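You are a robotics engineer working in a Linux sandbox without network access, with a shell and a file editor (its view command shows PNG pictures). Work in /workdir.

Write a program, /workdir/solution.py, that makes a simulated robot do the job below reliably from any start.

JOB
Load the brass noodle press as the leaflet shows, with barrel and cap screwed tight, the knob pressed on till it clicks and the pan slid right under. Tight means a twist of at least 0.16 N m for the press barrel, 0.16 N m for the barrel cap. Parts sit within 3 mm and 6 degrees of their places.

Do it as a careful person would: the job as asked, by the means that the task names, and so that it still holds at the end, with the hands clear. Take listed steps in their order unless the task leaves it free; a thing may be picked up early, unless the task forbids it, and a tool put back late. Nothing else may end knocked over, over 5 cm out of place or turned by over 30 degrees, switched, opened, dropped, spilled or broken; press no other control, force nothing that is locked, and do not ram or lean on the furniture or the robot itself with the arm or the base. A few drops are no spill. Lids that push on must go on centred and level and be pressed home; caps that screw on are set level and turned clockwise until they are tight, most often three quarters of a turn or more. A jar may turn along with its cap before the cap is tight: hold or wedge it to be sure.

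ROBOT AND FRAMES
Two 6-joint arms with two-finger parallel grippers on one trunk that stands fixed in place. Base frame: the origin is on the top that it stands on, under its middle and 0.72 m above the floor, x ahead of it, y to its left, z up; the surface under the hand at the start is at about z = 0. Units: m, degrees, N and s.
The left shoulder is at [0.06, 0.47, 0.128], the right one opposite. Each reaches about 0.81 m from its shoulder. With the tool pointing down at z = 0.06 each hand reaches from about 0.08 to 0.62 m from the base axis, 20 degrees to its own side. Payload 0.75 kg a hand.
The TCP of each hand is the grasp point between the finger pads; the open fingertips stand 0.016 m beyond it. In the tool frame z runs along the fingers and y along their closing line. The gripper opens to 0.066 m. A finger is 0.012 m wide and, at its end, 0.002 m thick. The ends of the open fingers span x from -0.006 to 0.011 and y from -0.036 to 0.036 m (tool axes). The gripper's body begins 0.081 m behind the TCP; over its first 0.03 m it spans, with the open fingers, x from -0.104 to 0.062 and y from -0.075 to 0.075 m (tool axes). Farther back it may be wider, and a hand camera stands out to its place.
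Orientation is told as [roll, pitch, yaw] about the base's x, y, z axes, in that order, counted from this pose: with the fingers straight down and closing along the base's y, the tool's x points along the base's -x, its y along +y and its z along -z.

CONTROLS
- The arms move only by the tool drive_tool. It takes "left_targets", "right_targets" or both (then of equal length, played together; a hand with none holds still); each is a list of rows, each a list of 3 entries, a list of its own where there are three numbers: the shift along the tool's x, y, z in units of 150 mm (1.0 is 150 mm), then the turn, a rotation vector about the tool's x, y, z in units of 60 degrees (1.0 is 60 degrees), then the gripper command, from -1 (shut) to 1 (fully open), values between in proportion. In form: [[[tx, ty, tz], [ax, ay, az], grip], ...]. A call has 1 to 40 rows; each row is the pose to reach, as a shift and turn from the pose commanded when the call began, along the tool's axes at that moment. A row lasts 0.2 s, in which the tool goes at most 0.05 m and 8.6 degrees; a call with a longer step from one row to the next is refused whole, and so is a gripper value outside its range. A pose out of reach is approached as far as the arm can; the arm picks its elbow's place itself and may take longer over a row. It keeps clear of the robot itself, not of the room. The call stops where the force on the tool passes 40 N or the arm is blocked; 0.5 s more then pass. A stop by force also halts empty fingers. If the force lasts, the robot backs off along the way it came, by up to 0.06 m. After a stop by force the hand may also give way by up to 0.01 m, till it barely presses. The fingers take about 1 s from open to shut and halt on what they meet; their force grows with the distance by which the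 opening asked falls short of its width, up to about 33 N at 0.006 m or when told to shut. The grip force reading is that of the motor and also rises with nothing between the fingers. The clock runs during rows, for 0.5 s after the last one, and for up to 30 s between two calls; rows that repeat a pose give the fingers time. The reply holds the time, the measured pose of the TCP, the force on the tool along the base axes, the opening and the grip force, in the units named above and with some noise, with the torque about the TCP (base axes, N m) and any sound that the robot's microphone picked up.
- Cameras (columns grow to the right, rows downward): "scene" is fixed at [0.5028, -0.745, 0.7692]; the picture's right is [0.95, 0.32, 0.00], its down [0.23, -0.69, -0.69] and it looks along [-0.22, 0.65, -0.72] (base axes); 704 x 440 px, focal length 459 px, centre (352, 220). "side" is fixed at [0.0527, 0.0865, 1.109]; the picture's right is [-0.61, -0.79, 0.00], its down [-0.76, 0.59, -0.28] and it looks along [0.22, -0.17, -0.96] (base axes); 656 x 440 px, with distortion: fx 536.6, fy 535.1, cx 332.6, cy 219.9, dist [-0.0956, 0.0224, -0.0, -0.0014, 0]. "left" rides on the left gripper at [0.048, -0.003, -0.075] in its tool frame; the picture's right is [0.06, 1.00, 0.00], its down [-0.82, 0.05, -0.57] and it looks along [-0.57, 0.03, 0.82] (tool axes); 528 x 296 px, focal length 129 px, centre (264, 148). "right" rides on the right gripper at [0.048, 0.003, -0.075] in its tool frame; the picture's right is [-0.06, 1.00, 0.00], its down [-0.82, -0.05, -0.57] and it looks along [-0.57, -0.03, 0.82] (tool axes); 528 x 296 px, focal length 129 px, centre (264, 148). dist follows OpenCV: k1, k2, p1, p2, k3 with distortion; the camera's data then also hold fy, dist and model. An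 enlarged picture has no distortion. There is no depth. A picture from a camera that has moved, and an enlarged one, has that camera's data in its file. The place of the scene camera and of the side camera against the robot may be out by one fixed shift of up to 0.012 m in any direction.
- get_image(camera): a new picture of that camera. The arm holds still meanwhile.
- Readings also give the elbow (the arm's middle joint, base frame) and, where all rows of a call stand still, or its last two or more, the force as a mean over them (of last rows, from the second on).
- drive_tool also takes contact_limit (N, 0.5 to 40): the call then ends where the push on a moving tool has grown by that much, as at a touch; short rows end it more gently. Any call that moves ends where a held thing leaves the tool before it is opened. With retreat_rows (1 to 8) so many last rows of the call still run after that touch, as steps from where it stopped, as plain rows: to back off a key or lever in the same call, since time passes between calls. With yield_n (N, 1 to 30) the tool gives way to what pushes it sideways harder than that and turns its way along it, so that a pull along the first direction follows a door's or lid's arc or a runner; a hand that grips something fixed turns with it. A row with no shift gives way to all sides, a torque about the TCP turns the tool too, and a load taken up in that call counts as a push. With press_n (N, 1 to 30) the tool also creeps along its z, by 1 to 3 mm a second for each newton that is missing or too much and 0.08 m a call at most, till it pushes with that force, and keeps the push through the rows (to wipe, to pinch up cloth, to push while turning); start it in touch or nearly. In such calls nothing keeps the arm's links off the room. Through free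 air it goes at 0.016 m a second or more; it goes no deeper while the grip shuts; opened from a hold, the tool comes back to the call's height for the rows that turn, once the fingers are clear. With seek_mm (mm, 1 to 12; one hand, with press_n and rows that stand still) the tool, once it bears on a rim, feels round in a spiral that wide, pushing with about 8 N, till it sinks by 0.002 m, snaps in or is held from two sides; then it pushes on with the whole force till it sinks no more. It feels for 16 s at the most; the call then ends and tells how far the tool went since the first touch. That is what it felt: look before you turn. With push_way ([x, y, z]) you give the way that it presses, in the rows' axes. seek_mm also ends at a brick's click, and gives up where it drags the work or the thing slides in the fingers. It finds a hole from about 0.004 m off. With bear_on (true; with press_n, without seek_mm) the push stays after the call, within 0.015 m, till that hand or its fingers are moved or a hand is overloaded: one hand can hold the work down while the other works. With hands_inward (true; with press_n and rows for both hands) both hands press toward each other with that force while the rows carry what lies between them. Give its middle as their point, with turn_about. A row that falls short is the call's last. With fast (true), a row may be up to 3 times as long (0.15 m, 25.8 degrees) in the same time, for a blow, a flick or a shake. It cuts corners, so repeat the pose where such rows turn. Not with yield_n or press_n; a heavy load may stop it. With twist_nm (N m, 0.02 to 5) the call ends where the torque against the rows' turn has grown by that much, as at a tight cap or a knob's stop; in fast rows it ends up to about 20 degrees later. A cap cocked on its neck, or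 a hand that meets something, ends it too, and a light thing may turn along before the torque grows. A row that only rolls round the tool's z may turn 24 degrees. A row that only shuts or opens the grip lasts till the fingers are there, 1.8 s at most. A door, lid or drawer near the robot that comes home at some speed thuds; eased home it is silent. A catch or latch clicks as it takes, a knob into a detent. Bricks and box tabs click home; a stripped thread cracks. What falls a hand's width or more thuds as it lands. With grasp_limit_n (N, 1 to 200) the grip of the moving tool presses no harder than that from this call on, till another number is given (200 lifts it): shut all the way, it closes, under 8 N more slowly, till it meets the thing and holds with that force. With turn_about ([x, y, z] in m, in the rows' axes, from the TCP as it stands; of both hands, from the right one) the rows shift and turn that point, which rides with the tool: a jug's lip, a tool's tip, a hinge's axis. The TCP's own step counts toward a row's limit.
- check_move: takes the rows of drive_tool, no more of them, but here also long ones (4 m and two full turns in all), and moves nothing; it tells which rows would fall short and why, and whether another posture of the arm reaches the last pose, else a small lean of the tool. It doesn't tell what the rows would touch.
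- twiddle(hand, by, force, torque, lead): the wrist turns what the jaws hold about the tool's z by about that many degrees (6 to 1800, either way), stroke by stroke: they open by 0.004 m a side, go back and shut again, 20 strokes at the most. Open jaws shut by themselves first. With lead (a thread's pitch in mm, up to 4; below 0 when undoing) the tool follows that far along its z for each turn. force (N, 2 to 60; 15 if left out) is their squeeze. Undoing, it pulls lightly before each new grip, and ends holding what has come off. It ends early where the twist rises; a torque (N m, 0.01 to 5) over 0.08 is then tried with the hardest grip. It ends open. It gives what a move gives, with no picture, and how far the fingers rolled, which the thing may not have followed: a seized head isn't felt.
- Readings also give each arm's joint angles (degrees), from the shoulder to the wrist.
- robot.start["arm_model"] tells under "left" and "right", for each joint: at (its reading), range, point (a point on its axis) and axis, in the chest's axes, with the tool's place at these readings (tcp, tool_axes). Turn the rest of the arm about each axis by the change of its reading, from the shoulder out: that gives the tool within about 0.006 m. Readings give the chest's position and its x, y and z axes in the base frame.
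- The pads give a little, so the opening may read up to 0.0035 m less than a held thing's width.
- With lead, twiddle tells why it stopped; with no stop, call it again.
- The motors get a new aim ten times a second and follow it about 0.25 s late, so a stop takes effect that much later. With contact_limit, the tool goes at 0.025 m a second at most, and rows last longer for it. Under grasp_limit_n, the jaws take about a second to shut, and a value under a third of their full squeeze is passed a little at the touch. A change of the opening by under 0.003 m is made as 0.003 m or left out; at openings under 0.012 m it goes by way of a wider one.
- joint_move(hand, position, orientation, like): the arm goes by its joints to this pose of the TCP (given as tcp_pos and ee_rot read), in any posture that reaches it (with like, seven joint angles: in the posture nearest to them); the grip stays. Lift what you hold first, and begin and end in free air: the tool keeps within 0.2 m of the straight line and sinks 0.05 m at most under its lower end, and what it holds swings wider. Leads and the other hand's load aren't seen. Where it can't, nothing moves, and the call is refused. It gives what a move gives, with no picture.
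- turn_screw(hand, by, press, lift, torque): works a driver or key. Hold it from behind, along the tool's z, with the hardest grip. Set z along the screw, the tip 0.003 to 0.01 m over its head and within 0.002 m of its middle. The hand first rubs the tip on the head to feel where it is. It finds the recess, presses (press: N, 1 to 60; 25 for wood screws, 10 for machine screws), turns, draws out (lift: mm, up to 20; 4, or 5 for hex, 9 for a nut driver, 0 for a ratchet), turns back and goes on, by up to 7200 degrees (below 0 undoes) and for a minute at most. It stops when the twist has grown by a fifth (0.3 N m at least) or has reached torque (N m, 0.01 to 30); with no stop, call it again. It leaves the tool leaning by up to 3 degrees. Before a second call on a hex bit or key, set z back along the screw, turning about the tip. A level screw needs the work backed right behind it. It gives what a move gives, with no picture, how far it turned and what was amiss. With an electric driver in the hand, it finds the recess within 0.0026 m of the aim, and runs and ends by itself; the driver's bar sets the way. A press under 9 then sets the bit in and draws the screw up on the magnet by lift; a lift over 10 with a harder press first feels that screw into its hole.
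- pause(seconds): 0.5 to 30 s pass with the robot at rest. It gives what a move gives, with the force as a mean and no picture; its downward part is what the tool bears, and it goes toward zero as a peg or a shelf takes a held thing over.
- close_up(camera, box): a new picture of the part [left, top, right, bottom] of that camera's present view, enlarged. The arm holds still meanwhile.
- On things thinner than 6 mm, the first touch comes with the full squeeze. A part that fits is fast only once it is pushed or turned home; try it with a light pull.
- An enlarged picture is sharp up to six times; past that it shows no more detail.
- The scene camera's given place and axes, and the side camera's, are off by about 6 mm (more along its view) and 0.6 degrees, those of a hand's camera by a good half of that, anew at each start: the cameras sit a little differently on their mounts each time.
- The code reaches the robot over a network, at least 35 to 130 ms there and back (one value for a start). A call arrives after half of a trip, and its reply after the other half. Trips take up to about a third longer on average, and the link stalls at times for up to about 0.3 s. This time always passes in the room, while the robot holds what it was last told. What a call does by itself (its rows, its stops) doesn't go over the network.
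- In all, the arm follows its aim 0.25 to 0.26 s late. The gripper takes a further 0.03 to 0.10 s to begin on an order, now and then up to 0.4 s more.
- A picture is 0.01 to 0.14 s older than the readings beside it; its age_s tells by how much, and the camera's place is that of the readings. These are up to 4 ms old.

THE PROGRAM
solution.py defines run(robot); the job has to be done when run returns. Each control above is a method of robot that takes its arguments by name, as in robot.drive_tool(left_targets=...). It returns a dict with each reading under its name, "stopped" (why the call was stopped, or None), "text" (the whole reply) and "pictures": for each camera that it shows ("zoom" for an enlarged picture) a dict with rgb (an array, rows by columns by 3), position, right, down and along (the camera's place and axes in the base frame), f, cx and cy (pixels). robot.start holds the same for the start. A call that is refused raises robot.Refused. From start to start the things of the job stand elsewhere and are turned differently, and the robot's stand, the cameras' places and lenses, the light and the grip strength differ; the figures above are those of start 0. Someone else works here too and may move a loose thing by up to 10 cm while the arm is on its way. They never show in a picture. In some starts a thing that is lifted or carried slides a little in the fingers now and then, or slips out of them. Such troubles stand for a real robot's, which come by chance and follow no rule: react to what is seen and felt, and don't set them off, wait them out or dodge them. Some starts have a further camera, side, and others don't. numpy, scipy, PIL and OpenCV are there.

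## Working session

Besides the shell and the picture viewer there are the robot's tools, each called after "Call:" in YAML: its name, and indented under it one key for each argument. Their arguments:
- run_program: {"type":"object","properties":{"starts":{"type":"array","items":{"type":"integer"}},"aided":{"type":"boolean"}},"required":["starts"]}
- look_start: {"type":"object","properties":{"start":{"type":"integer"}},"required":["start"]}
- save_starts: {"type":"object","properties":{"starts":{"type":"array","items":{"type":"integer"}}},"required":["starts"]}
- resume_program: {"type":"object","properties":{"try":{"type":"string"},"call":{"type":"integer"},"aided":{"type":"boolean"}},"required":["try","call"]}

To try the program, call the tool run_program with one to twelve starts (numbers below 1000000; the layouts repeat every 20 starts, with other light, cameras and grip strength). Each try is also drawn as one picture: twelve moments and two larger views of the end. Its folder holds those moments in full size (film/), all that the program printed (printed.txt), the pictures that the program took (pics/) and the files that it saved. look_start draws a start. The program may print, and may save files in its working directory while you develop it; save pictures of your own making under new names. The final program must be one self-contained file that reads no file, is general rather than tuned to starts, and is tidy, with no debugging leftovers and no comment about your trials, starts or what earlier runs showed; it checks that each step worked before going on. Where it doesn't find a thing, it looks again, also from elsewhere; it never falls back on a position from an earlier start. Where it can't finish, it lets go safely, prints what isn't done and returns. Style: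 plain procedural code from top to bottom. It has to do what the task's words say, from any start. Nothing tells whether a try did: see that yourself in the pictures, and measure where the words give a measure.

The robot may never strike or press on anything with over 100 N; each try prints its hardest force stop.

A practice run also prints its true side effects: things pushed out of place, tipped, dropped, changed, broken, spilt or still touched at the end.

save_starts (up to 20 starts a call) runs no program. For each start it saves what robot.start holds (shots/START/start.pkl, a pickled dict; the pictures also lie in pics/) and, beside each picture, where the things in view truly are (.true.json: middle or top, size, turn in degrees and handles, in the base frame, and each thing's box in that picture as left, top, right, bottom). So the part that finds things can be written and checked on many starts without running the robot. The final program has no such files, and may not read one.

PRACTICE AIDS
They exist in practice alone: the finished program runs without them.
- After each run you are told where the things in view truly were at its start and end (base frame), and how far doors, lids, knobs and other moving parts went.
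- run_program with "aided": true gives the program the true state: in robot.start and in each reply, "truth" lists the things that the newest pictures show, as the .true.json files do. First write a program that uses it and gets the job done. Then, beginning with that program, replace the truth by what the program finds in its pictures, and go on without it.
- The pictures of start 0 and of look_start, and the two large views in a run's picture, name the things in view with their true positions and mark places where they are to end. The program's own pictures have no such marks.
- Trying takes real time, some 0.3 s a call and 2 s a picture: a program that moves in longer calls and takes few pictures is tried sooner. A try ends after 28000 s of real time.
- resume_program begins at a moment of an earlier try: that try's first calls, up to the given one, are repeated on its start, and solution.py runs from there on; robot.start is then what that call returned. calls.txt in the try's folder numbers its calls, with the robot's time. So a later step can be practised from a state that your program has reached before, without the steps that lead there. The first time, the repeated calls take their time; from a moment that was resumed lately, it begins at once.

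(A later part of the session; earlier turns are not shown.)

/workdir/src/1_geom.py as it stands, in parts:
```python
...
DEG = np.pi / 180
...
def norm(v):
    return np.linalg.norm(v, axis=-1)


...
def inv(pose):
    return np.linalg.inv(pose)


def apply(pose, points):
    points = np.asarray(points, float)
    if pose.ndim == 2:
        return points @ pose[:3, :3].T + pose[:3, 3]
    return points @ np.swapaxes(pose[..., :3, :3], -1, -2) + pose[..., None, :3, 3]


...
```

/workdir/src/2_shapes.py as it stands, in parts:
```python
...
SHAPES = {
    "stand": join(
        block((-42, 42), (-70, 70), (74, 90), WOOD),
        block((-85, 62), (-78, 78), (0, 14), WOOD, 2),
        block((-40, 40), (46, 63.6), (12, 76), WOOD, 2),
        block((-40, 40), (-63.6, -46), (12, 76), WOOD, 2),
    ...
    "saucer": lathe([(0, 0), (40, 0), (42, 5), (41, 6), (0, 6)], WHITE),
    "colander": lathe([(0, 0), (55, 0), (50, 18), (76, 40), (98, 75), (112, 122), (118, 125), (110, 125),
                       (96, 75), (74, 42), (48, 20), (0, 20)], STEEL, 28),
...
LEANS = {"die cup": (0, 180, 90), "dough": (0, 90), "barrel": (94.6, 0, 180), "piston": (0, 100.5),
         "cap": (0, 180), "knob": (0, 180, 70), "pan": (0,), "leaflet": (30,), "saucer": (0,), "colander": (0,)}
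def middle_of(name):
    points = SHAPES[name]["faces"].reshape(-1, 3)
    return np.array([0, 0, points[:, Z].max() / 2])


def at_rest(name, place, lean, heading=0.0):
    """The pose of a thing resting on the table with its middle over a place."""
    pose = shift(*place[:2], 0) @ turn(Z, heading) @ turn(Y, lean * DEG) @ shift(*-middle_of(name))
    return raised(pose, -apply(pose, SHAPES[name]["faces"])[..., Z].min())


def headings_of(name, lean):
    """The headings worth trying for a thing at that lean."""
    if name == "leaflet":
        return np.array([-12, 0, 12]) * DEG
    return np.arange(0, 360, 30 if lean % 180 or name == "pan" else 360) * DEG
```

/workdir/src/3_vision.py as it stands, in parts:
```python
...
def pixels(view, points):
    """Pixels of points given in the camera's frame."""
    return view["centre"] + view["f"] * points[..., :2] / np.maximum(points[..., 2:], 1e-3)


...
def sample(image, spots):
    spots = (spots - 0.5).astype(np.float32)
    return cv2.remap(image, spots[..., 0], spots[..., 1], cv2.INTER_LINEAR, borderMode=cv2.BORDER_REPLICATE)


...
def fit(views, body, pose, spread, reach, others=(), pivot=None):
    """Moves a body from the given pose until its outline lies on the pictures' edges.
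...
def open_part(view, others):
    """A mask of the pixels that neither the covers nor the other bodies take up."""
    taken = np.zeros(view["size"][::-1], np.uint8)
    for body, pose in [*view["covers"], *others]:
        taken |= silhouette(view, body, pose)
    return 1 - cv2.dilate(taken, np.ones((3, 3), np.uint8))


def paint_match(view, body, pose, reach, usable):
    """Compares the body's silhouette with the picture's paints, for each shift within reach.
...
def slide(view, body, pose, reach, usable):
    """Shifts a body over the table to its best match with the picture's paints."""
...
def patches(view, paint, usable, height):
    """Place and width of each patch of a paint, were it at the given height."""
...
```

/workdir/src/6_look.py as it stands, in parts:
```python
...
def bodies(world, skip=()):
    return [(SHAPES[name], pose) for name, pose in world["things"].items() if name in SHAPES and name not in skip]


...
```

View /workdir/dev/b.png

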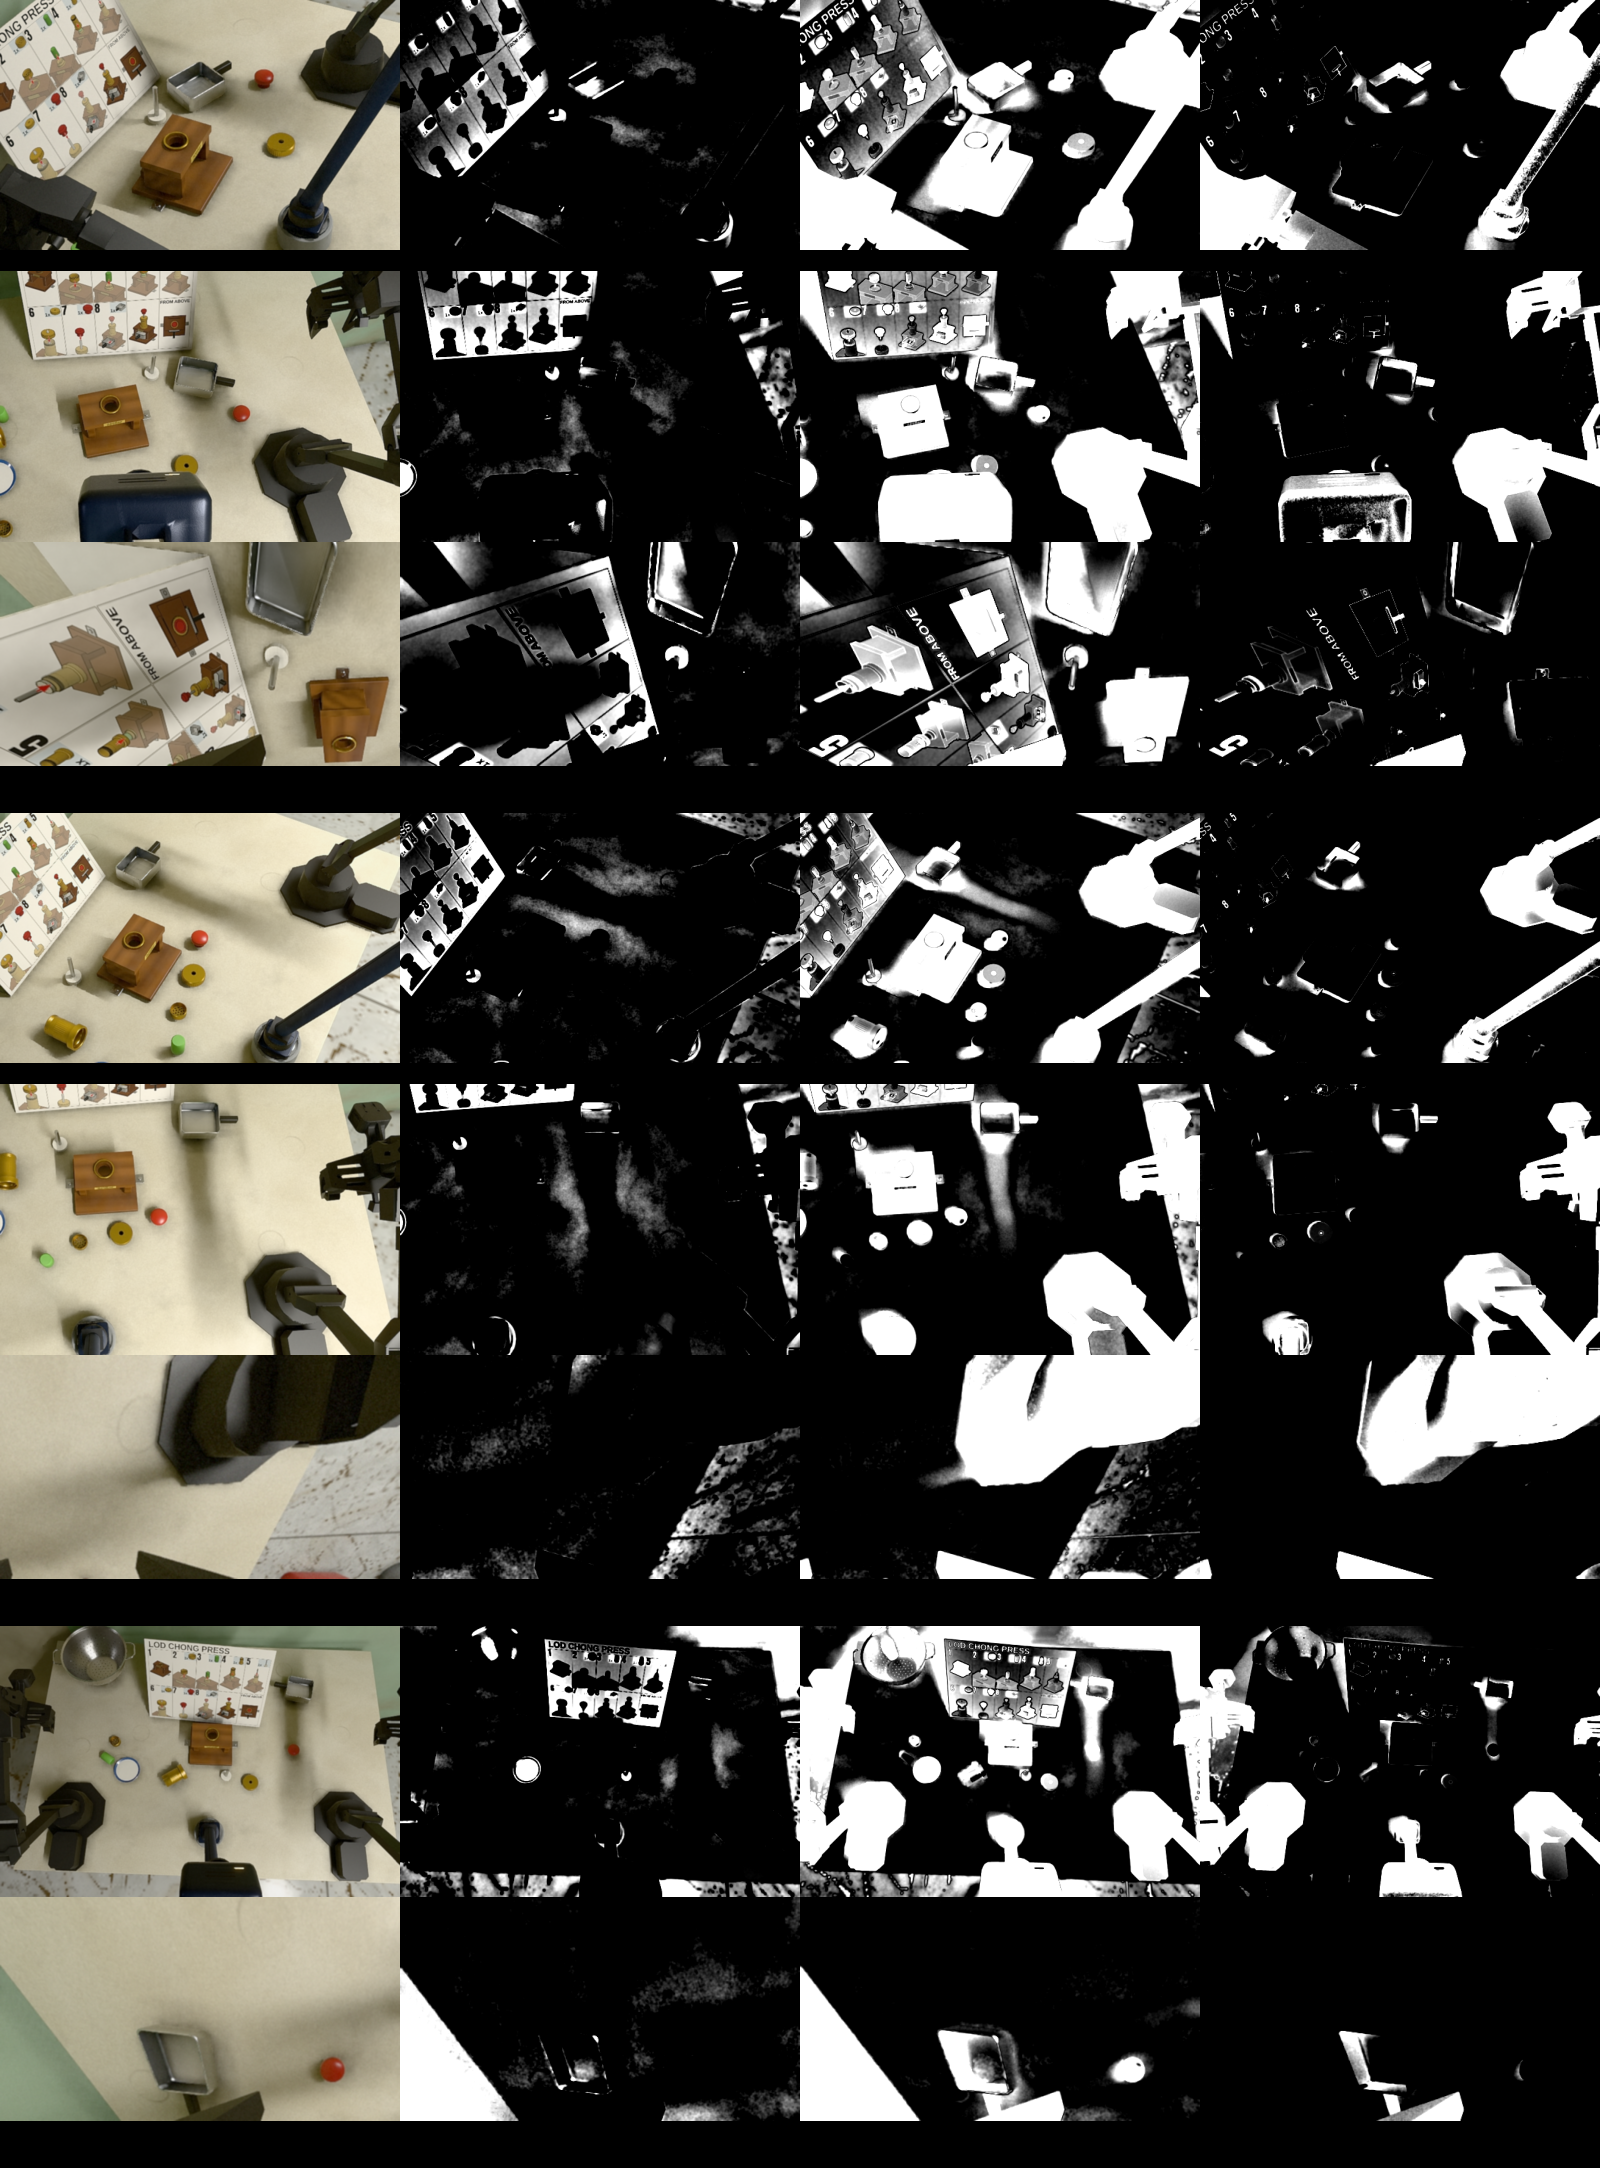

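```bash
cd /workdir && cat > src/7_find.py <<'EOF'


# ---------------------------------------------------------------- finding things

ON_TABLE = np.array([0.01, 0.01, 0.0005, 0.003, 0.003, 0.3])
# Things of no telling colour are found by their level edges, at these heights.
RIMS = {"pan": (0.039,), "colander": (0.125,), "leaflet": (0.0, 0.264)}
CELL, FIRST_CELL, CELLS = 0.0025, np.array([-0.2, -0.75]), (460, 600)


def edge_field(views, masks, height):
    """The views' edges laid on a level plane, as a map of cosine and sine of twice their direction."""
    cells = np.stack(np.meshgrid(*map(np.arange, CELLS)), -1) * CELL + FIRST_CELL
    total, count = 0, 1.0
    for view, mask in zip(views, masks):
        near = apply(inv(view["pose"]), np.dstack([cells, np.full(cells.shape[:2], height)]))
        spots = pixels(view, near)
        seen = np.uint8(np.all((spots > 0) & (spots < view["size"]), -1) & (near[..., Z] > 0.03)) * sample(mask, spots)
        seen = cv2.erode(seen, np.ones((3, 3), np.uint8))
        light = sample(cv2.GaussianBlur(np.log(view["rgb"][..., 2] + 20), (0, 0), 1), spots)
        dy, dx = np.gradient(light)
        total = total + np.dstack([dx * dx - dy * dy, 2 * dx * dy]) * (seen / (dx * dx + dy * dy + 0.06 ** 2))[..., None]
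        count = count + seen
    return cv2.GaussianBlur(np.float32(total / count[..., None]), (0, 0), 1.2)


def rim_guesses(views, masks, name):
    """The poses at which most of a thing's level edges lie on the views' edges."""
    body, lean = SHAPES[name], LEANS[name][0]
    fields, found = [edge_field(views, masks, height) for height in RIMS[name]], []
    for heading in {"pan": range(0, 360, 6), "leaflet": range(-24, 25, 2)}.get(name, [0]):
        edges = apply(at_rest(name, (0, 0), lean, heading * DEG), body["edges"][body["sharp"]])
        half, votes = int(abs(edges[..., :2]).max() / CELL) + 2, 0
        for field, height in zip(fields, RIMS[name]):
            stencil = np.zeros((2 * half + 1, 2 * half + 1, 2), np.float32)
            for ends in edges[np.all(abs(edges[..., Z] - height) < 0.002, 1)][..., :2]:
                twice = 2 * np.arctan2(*(ends[1] - ends[0])[::-1])
                if norm(ends[1] - ends[0]) > 0.004:
                    cv2.line(stencil, *np.round(ends / CELL + half).astype(int).tolist(), (-np.cos(twice), -np.sin(twice)))
            votes = votes + sum(cv2.filter2D(field[..., k], -1, stencil[..., k], borderType=cv2.BORDER_CONSTANT)
                                for k in range(2)) / np.sum(stencil ** 2) / len(fields)
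        for _ in range(2):
            _, vote, _, cell = cv2.minMaxLoc(votes)
            found.append((at_rest(name, np.array(cell) * CELL + FIRST_CELL, lean, heading * DEG), vote))
            cv2.circle(votes, cell, 16, 0, -1)
    return found


def paint_guesses(views, masks, name, leans):
    """Poses at which a thing would match patches of its paint, from the views that show each patch best."""
    body, groups, found = SHAPES[name], [], []
    size = norm(np.ptp(body["faces"], axis=(0, 1)))
    height = 0.005 if name == "piston" else apply(at_rest(name, (0, 0), leans[0]), middle_of(name))[Z]
    seen = [(norm(place - view["pose"][:3, 3]) / view["f"], k, place) for k, view in enumerate(views)
            for place, width in patches(view, body["paint"][0], masks[k], height) if 0.18 < width / size < 0.9]
    for _, k, place in sorted(seen, key=lambda entry: entry[0]):
        near = [group for group in groups if norm(group[0][1] - place) < 0.3 * size]
        if near:
            near[0].append((k, place))
        else:
            groups.append([(k, place)])
    for k, place in [entry for group in groups for entry in group[:2]]:
        for lean in leans:
            slid = [slide(views[k], body, at_rest(name, place, lean, heading * DEG), 0.3 * size, masks[k])
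                    for heading in range(0, 360, 30 if lean % 180 else 360)]
            found += sorted(slid, key=lambda entry: -entry[1])[:3]
    return found


def alike(name, one, other):
    """Tells whether two poses of a thing are nearly the same."""
    points = np.array([(0, 0, 0), 2 * middle_of(name)] + [(-0.1, 0, 0)] * (name == "pan"))
    return norm(apply(one, points) - apply(other, points)).max() < 0.2 * norm(np.ptp(SHAPES[name]["faces"], axis=(0, 1)))


def search(world, views, name, leans=None):
    """The fit of a thing on the table that the views bear out best, with its merit (1 at best)."""
    body, others = SHAPES[name], bodies(world, [name, "saucer"])
    masks = [open_part(view, bodies(world, [name]) if name == "piston" else others) for view in views]
    guesses = rim_guesses(views, masks, name) if name in RIMS else paint_guesses(views, masks, name, leans or LEANS[name])
    best, tried = dict(merit=0.0), []
    for pose, match in sorted(guesses, key=lambda guess: -guess[1]):
        if len(tried) == 6 or match < 0.05 or any(alike(name, pose, other) for other in tried):
            continue
        tried.append(pose)
        showing = [k for k, view in enumerate(views) if paint_match(view, body, pose, 0, masks[k])[2] > 0.25]
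        if showing:
            found = fit([views[k] for k in showing], body, pose, ON_TABLE, 0.03 if name == "leaflet" else 0.008, others)
            if name not in RIMS:
                matches = [paint_match(views[k], body, found["pose"], 0.003, masks[k]) for k in showing]
                match = sum(table.max() for table, _, _ in matches) / (sum(share for _, _, share in matches) + 0.2)
            found["match"] = match
            found["merit"] = 0.5 * (match + found["score"])
            best = max(best, found, key=lambda entry: entry["merit"])
    return best
EOF
python3 - <<'EOF'
s=open('/workdir/src/2_shapes.py').read()
s=s[:s.index('\n\ndef headings_of')]
open('/workdir/src/2_shapes.py','w').write(s)
EOF
(python3 dev/t7.py all 20 21 2 23 24 25 26 27 28 29 > /tmp/a.txt & python3 dev/t7.py all 30 31 32 33 34 35 36 37 38 39 > /tmp/b.txt; wait); cat /tmp/a.txt /tmp/b.txt
```

```text
20 leaf 0.50/0.95 cola 0.22/0.61 barr 0.68/0.79 cap 0.78/0.91 die  0.37/0.77 knob 0.71/0.89 doug 0.76/0.95 sauc 0.69/0.96 pan 0.41/0.70 pist 0.38/0.84 44s
21 leaf 0.52/0.87 cola 0.30/0.65 barr 0.63/0.78 cap 0.78/0.92 die  0.34/0.75 knob 0.73/0.88 doug 0.76/0.90 sauc 0.68/0.70 pan 0.45/0.70 pist 0.32/0.53 41s
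2 leaf 0.52/0.87 cola 0.29/0.64 barr 0.77/0.89 cap 0.80/0.94 die  0.46/0.80 knob 0.70/0.94 doug 0.76/0.93 sauc 0.65/0.64 pan 0.45/0.72 pist 0.32/0.88 44s
23 leaf 0.54/0.96 cola 0.32/0.68 barr 0.84/0.91 cap 0.76/0.93 die  0.45/0.79 knob 0.64/0.95 doug 0.74/0.95 sauc 0.70/0.80 pan 0.48/0.67 pist 0.29/0.84 50s
24 leaf 0.50/0.93 cola 0.31/0.53 barr 0.77/0.85 cap 0.79/0.92 die  0.36/0.80 knob 0.70/0.93 doug 0.70/0.96 sauc 0.70/0.68 pan 0.50/0.72 pist 0.45/0.85 57s
25 leaf 0.52/0.87 cola 0.18/0.67 barr 0.61/0.81 cap 0.78/0.93 die  0.38/0.82 knob 0.70/0.94 doug 0.72/0.95 sauc 0.65/0.71 pan 0.42/0.63 pist 0.59/0.80 43s
26 leaf 0.53/0.91 cola 0.22/0.64 BAD 16 0 barr 0.71/0.84 cap 0.67/0.74 die  0.37/0.77 knob 0.67/0.91 doug 0.77/0.66 BAD 14 0 sauc 0.61/0.66 pan 0.43/0.72 pist 0.20/0.29 BAD 436 0 41s
27 leaf 0.44/0.89 cola 0.18/0.56 barr 0.66/0.86 cap 0.80/0.92 die  0.37/0.74 knob 0.71/0.97 doug 0.75/0.90 sauc 0.69/0.74 pan 0.37/0.63 pist 0.36/0.88 42s
28 leaf 0.45/0.93 cola 0.34/0.58 barr 0.72/0.87 cap 0.75/0.87 die  0.33/0.68 knob 0.65/0.78 doug 0.73/0.91 sauc 0.74/0.84 pan 0.44/0.70 pist 0.30/0.80 46s
29 leaf 0.53/0.90 cola 0.28/0.56 barr 0.75/0.84 cap 0.81/0.90 die  0.41/0.69 knob 0.65/0.88 doug 0.77/0.82 sauc 0.65/0.73 pan 0.48/0.71 pist 0.37/0.77 59s
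30 leaf 0.56/0.85 cola 0.33/0.52 barr 0.70/0.86 cap 0.72/0.84 die  0.34/0.48 knob 0.70/0.85 doug 0.81/0.70 BAD 6 89 sauc 0.67/0.64 pan 0.42/0.63 pist 0.33/0.69 38s
31 leaf 0.53/0.88 cola 0.29/0.54 barr 0.68/0.81 cap 0.78/0.91 die  0.39/0.71 knob 0.69/0.94 doug 0.77/0.94 sauc 0.68/0.65 pan 0.52/0.62 pist 0.02/0.84 42s
32 leaf 0.50/0.89 cola 0.31/0.50 barr 0.73/0.76 BAD 2 90 cap 0.78/0.92 die  0.37/0.68 knob 0.72/0.96 doug 0.70/0.91 sauc 0.62/0.72 pan 0.42/0.61 pist 0.42/0.89 42s
33 leaf 0.48/0.91 cola 0.33/0.52 barr 0.76/0.82 cap 0.79/0.88 die  0.42/0.68 knob 0.69/0.95 doug 0.72/0.82 sauc 0.71/0.62 pan 0.42/0.66 pist 0.12/0.79 50s
34 leaf 0.47/0.89 cola 0.29/0.62 barr 0.62/0.82 cap 0.78/0.94 die  0.33/0.69 knob 0.65/0.93 doug 0.77/0.95 sauc 0.69/0.73 pan 0.47/0.74 pist 0.37/0.92 55s
35 leaf 0.50/0.91 cola 0.29/0.55 barr 0.75/0.88 cap 0.82/0.95 die  0.42/0.80 knob 0.70/0.92 doug 0.74/0.93 sauc 0.69/0.57 pan 0.37/0.66 pist 0.38/0.90 39s
36 leaf 0.49/0.88 cola 0.21/0.66 barr 0.68/0.73 cap 0.77/0.81 die  0.42/0.58 knob 0.68/0.77 doug 0.75/0.82 sauc 0.66/0.59 pan 0.47/0.69 pist 0.37/0.73 47s
37 leaf 0.54/0.98 cola 0.27/0.57 barr 0.68/0.84 cap 0.83/0.90 die  0.44/0.67 knob 0.67/0.91 doug 0.73/0.93 sauc 0.75/0.65 pan 0.48/0.67 pist 0.23/0.83 42s
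38 leaf 0.53/0.90 cola 0.22/0.66 barr 0.75/0.85 cap 0.81/0.91 die  0.39/0.71 knob 0.71/0.93 doug 0.71/0.90 sauc 0.69/0.71 pan 0.41/0.68 pist 0.38/0.88 53s
39 leaf 0.38/0.70 cola 0.18/0.73 barr 0.61/0.81 cap 0.78/0.90 die  0.38/0.62 knob 0.66/0.83 doug 0.70/0.82 sauc 0.64/0.76 pan 0.43/0.60 pist 0.36/0.92 60s
```

```bash
cd /workdir; ls; ls src dev runs; cat build.sh; wc -l src/*; cat src/1_geom.py src/2_shapes.py
```

```text
__pycache__
build.sh
dev
pics
runs
shots
solution.py
src
start0
dev:
V.pkl
__pycache__
a.png
an1.py
an10.py
an2.py
an3.py
an4.py
an5.py
an6.py
an7.py
an8.py
an9.py
b.png
data.py
exp1.py
hooks.py
kin0.py
load.py
mont.py
scene0.png
scene12.png
scene18.png
scene6.png
survey0.py
t1.py
t2.py
t3.py
t4.py
t5.py
t6.py
t7.py
t8.py
vis0.py

runs:
002_start0
003_start2
004_start2
005_start12
005_start2
006_start2
007_start0
007_start1
007_start2
007_start3
007_start4
007_start5
007_start6
007_start7
007_start8
007_start9
008_start10
008_start11
008_start12
008_start13
008_start14
008_start15
008_start16
008_start17
008_start18
008_start19
009_start2
010_start2
011_start20
011_start21
011_start23
011_start24
011_start25
011_start26
011_start27
011_start28
011_start29
011_start30
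012_start31
012_start32
012_start33
012_start34
012_start35
012_start36
012_start37
012_start38
012_start39

src:
1_geom.py
2_shapes.py
3_vision.py
4_arm.py
5_room.py
6_look.py
7_find.py
#!/bin/bash
# usage: build.sh            final program
#        build.sh dev/x.py   with development hooks
cd /workdir
if [ $# -eq 0 ]; then cat src/*.py > solution.py; else cat src/*.py dev/hooks.py "$@" > solution.py; fi
python3 -m py_compile solution.py && python3 -m pyflakes solution.py 2>/dev/null | head
   97 src/1_geom.py
  119 src/2_shapes.py
  266 src/3_vision.py
  191 src/4_arm.py
  118 src/5_room.py
  201 src/6_look.py
   95 src/7_find.py
 1087 total
"""Loads the brass noodle press in the leaflet's order: die cup, dough, barrel,
piston, cap, knob, pan.

Everything is found by fitting the outlines of small 3D models to the pictures.
The stand is fixed to the table, so its outline also tells where each hand
truly is. Poses are 4 x 4 matrices in the base frame; lengths are in metres
(model shapes in millimetres) and angles in radians.
"""
import cv2
import numpy as np
from scipy.optimize import least_squares
from scipy.spatial.transform import Rotation

MM = 0.001
DEG = np.pi / 180
X, Y, Z = range(3)


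# ---------------------------------------------------------------- poses

def norm(v):
    return np.linalg.norm(v, axis=-1)


def unit(v):
    return v / np.maximum(norm(v), 1e-12)[..., None]


def ramp(value, zero, one):
    return np.clip((value - zero) / (one - zero), 0, 1)


def shift(x, y, z):
    x, y, z = np.broadcast_arrays(x, y, z)
    pose = np.tile(np.eye(4), x.shape + (1, 1))
    pose[..., :3, 3] = np.stack([x, y, z], -1)
    return pose


def turn(axis, angle):
    i, j = (axis + 1) % 3, (axis + 2) % 3
    pose = np.tile(np.eye(4), np.shape(angle) + (1, 1))
    pose[..., i, i] = pose[..., j, j] = np.cos(angle)
    pose[..., j, i] = np.sin(angle)
    pose[..., i, j] = -np.sin(angle)
    return pose


def from_vector(vector):
    """The pose made of a shift and a rotation vector."""
    pose = shift(*vector[:3])
    pose[:3, :3] = Rotation.from_rotvec(vector[3:]).as_matrix()
    return pose


def to_vector(pose):
    return np.r_[pose[:3, 3], Rotation.from_matrix(pose[:3, :3]).as_rotvec()]


def inv(pose):
    return np.linalg.inv(pose)


def apply(pose, points):
    points = np.asarray(points, float)
    if pose.ndim == 2:
        return points @ pose[:3, :3].T + pose[:3, 3]
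    return points @ np.swapaxes(pose[..., :3, :3], -1, -2) + pose[..., None, :3, 3]


def lean_of(pose):
    """The angle between a pose's z axis and the vertical."""
    return np.arccos(np.clip(pose[..., 2, 2], -1, 1))


def heading_of(pose):
    return np.arctan2(pose[..., 1, 0], pose[..., 0, 0])


def levelled(pose):
    """The pose stood upright by the shortest turn about its origin."""
    axis = np.cross(pose[:3, Z], [0, 0, 1.0])
    out = from_vector(np.r_[0, 0, 0, unit(axis) * lean_of(pose)]) @ pose
    out[:3, 3] = pose[:3, 3]
    return out


def raised(pose, height):
    return shift(0, 0, height) @ pose


DOWN = turn(Y, np.pi)


def hand_pose(x, y, z, heading=0.0, tilt=0.0):
    """Fingers down, then swung by tilt toward the heading."""
    return shift(x, y, z) @ turn(Z, heading) @ turn(Y, -tilt) @ DOWN


# ---------------------------------------------------------------- models

WOOD, BRASS, GREEN, RED, WHITE, STEEL, BLACK, ROBOT = range(8)


def loft(rings, paint):
    """A skin of four-sided faces over rings of points, from the bottom up."""
    points = np.array(rings, float) * MM
    ahead = np.roll(points, -1, 1)
    faces = np.stack([points[:-1], ahead[:-1], ahead[1:], points[1:]], 2).reshape(-1, 4, 3)
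    index = np.arange(len(faces)).reshape(len(points) - 1, -1)
    first = 0 if np.allclose(points[0], points[-1]) else 1
    edges = np.concatenate([np.stack([points[first:-1], ahead[first:-1]], 2).reshape(-1, 2, 3),
                            faces[:, [0, 3]]])
    sides = np.concatenate([np.stack([np.roll(index, 1, 0)[first:], index[first:]], 2).reshape(-1, 2),
                            np.stack([index, np.roll(index, 1, 1)], 2).reshape(-1, 2)])
    normals = unit(np.cross(faces[:, 2] - faces[:, 0], faces[:, 3] - faces[:, 1]))
    sharp = np.sum(normals[sides[:, 0]] * normals[sides[:, 1]], 1) < 0.75
    return dict(faces=faces, normals=normals, paint=np.full(len(faces), paint),
                edges=edges, sides=sides, sharp=sharp)


def lathe(profile, paint, facets=40):
    """A round body from (radius, height) pairs."""
    angle = np.arange(facets) * 2 * np.pi / facets
    circle = np.c_[np.cos(angle), np.sin(angle)] * (1 + (np.pi / facets) ** 2 / 3)
    return loft([np.c_[r * circle, np.full(facets, z)] for r, z in profile], paint)


def oblong(xs, ys, z, radius=0.0, inset=0.0):
    """A ring of points round a rectangle whose corners have the given radius."""
    steps = np.linspace(0, np.pi / 2, 4) if radius else np.array([np.pi / 4])
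    corners = [(xs[1] - radius, ys[1] - radius), (xs[0] + radius, ys[1] - radius),
               (xs[0] + radius, ys[0] + radius), (xs[1] - radius, ys[0] + radius)]
    return np.array([(x + (radius - inset) * np.cos(a), y + (radius - inset) * np.sin(a), z)
                     for k, (x, y) in enumerate(corners) for a in steps + k * np.pi / 2])


def solid(rings, paint):
    """A loft with both ends closed."""
    ends = [np.tile(np.mean(ring, 0), (len(ring), 1)) for ring in (rings[0], rings[-1])]
    return loft([ends[0], *rings, ends[1]], paint)


def block(xs, ys, zs, paint, radius=0.0):
    """A box, its edges rounded by the given radius."""
    bevel = np.array([(0, 0.99), (0.29, 0.29), (1, 0)] if radius else [(0, 0)]) * radius
    levels = [(zs[0] + rise, inset) for rise, inset in bevel]
    levels += [(zs[1] - rise, inset) for rise, inset in bevel[::-1]]
    return solid([oblong(xs, ys, z, radius, inset) for z, inset in levels], paint)


def join(*bodies):
    first = np.cumsum([0] + [len(body["faces"]) for body in bodies])
    whole = {key: np.concatenate([body[key] for body in bodies]) for key in bodies[0]}
    whole["sides"] = np.concatenate([body["sides"] + n for body, n in zip(bodies, first)])
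    return whole


def moved(body, pose):
    return dict(body, faces=apply(pose, body["faces"]), edges=apply(pose, body["edges"]),
                normals=body["normals"] @ pose[:3, :3].T)


# Sections of a finger in the tool frame: z, x from, x to, thickness.
FINGER = np.array([(-70, -20, 29, 22), (-46, -14, 29, 22), (-38, -12, 22, 22),
                   (-25, -8.7, 16, 18.8), (15.3, -2.1, 7.5, 1.9)])


def fingers(opening, sections=FINGER, paint=ROBOT):
    gap = opening / MM / 2
    return join(*[solid([oblong((x0, x1), sorted((side * gap, side * (gap + thick))), z)
                         for z, x0, x1, thick in sections], paint) for side in (1, -1)])


# Each thing's origin is in the middle of its foot. The pan goes into the stand along +x.
SHAPES = {
    "stand": join(
        block((-42, 42), (-70, 70), (74, 90), WOOD),
        block((-85, 62), (-78, 78), (0, 14), WOOD, 2),
        block((-40, 40), (46, 63.6), (12, 76), WOOD, 2),
        block((-40, 40), (-63.6, -46), (12, 76), WOOD, 2),
        lathe([(20.1, 90), (23.5, 90), (23.5, 96.5), (23, 97), (20.6, 97), (20.1, 96.5), (20.1, 90)], BRASS)),
    "die cup": lathe([(0, 0), (18.4, 0), (19, 0.6), (19, 16.3), (18.3, 17), (17.3, 17),
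                      (17.3, 2), (0, 2)], BRASS),
    "dough": lathe([(0, 0), (12.6, 0), (15, 2.4), (15, 42.4), (12.6, 44.8), (0, 44.8)], GREEN),
    "barrel": lathe([(24.7, 0), (27.4, 0), (28.1, 0.7), (28.1, 13.7), (27.4, 14.4), (22.9, 14.4),
                     (22.9, 79), (21.9, 80), (21, 80), (20.5, 8), (24.7, 8), (24.7, 0)], BRASS),
    "piston": join(lathe([(0, 0), (18.5, 0), (18.9, 0.4), (18.9, 10.7), (0, 10.7)], WHITE),
                   lathe([(0, 9), (4.9, 9), (4.9, 86.5), (3.4, 88), (0, 88)], STEEL, 20)),
    "cap": lathe([(5.6, 11.5), (24, 11.5), (24, 0), (27.8, 0), (27.8, 14.4), (25.8, 16.4),
                  (5.6, 16.4), (5.6, 11.5)], BRASS),
    "knob": lathe([(0, 0), (14, 0), (14, 14.8), (19, 14.8), (21, 16.8), (21, 25.8), (19.5, 28.3),
                   (13, 30.6), (0, 31.2)], RED),
    "pan": join(solid([oblong((-50, 50), (-43, 43), z, 9, inset)
                       for z, inset in [(0, 1), (1, 0), (40, 0), (40, 1.6), (2, 1.6)]], STEEL),
                block((-98.5, -50), (-6, 6), (18.5, 37.5), BLACK)),
    "leaflet": block((0, 3), (-210, 210), (0, 305), WHITE),
    "saucer": lathe([(0, 0), (40, 0), (42, 5), (41, 6), (0, 6)], WHITE),
    "colander": lathe([(0, 0), (55, 0), (50, 18), (76, 40), (98, 75), (112, 122), (118, 125), (110, 125),
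                       (96, 75), (74, 42), (48, 20), (0, 20)], STEEL, 28),
}

# The leans (degrees) at which a thing can rest on the table, the likeliest first.
LEANS = {"die cup": (0, 180, 90), "dough": (0, 90), "barrel": (94.6, 0, 180), "piston": (0, 100.5),
         "cap": (0, 180), "knob": (0, 180, 70), "pan": (0,), "leaflet": (30,), "saucer": (0,), "colander": (0,)}


def middle_of(name):
    points = SHAPES[name]["faces"].reshape(-1, 3)
    return np.array([0, 0, points[:, Z].max() / 2])


def at_rest(name, place, lean, heading=0.0):
    """The pose of a thing resting on the table with its middle over a place."""
    pose = shift(*place[:2], 0) @ turn(Z, heading) @ turn(Y, lean * DEG) @ shift(*-middle_of(name))
    return raised(pose, -apply(pose, SHAPES[name]["faces"])[..., Z].min())
```

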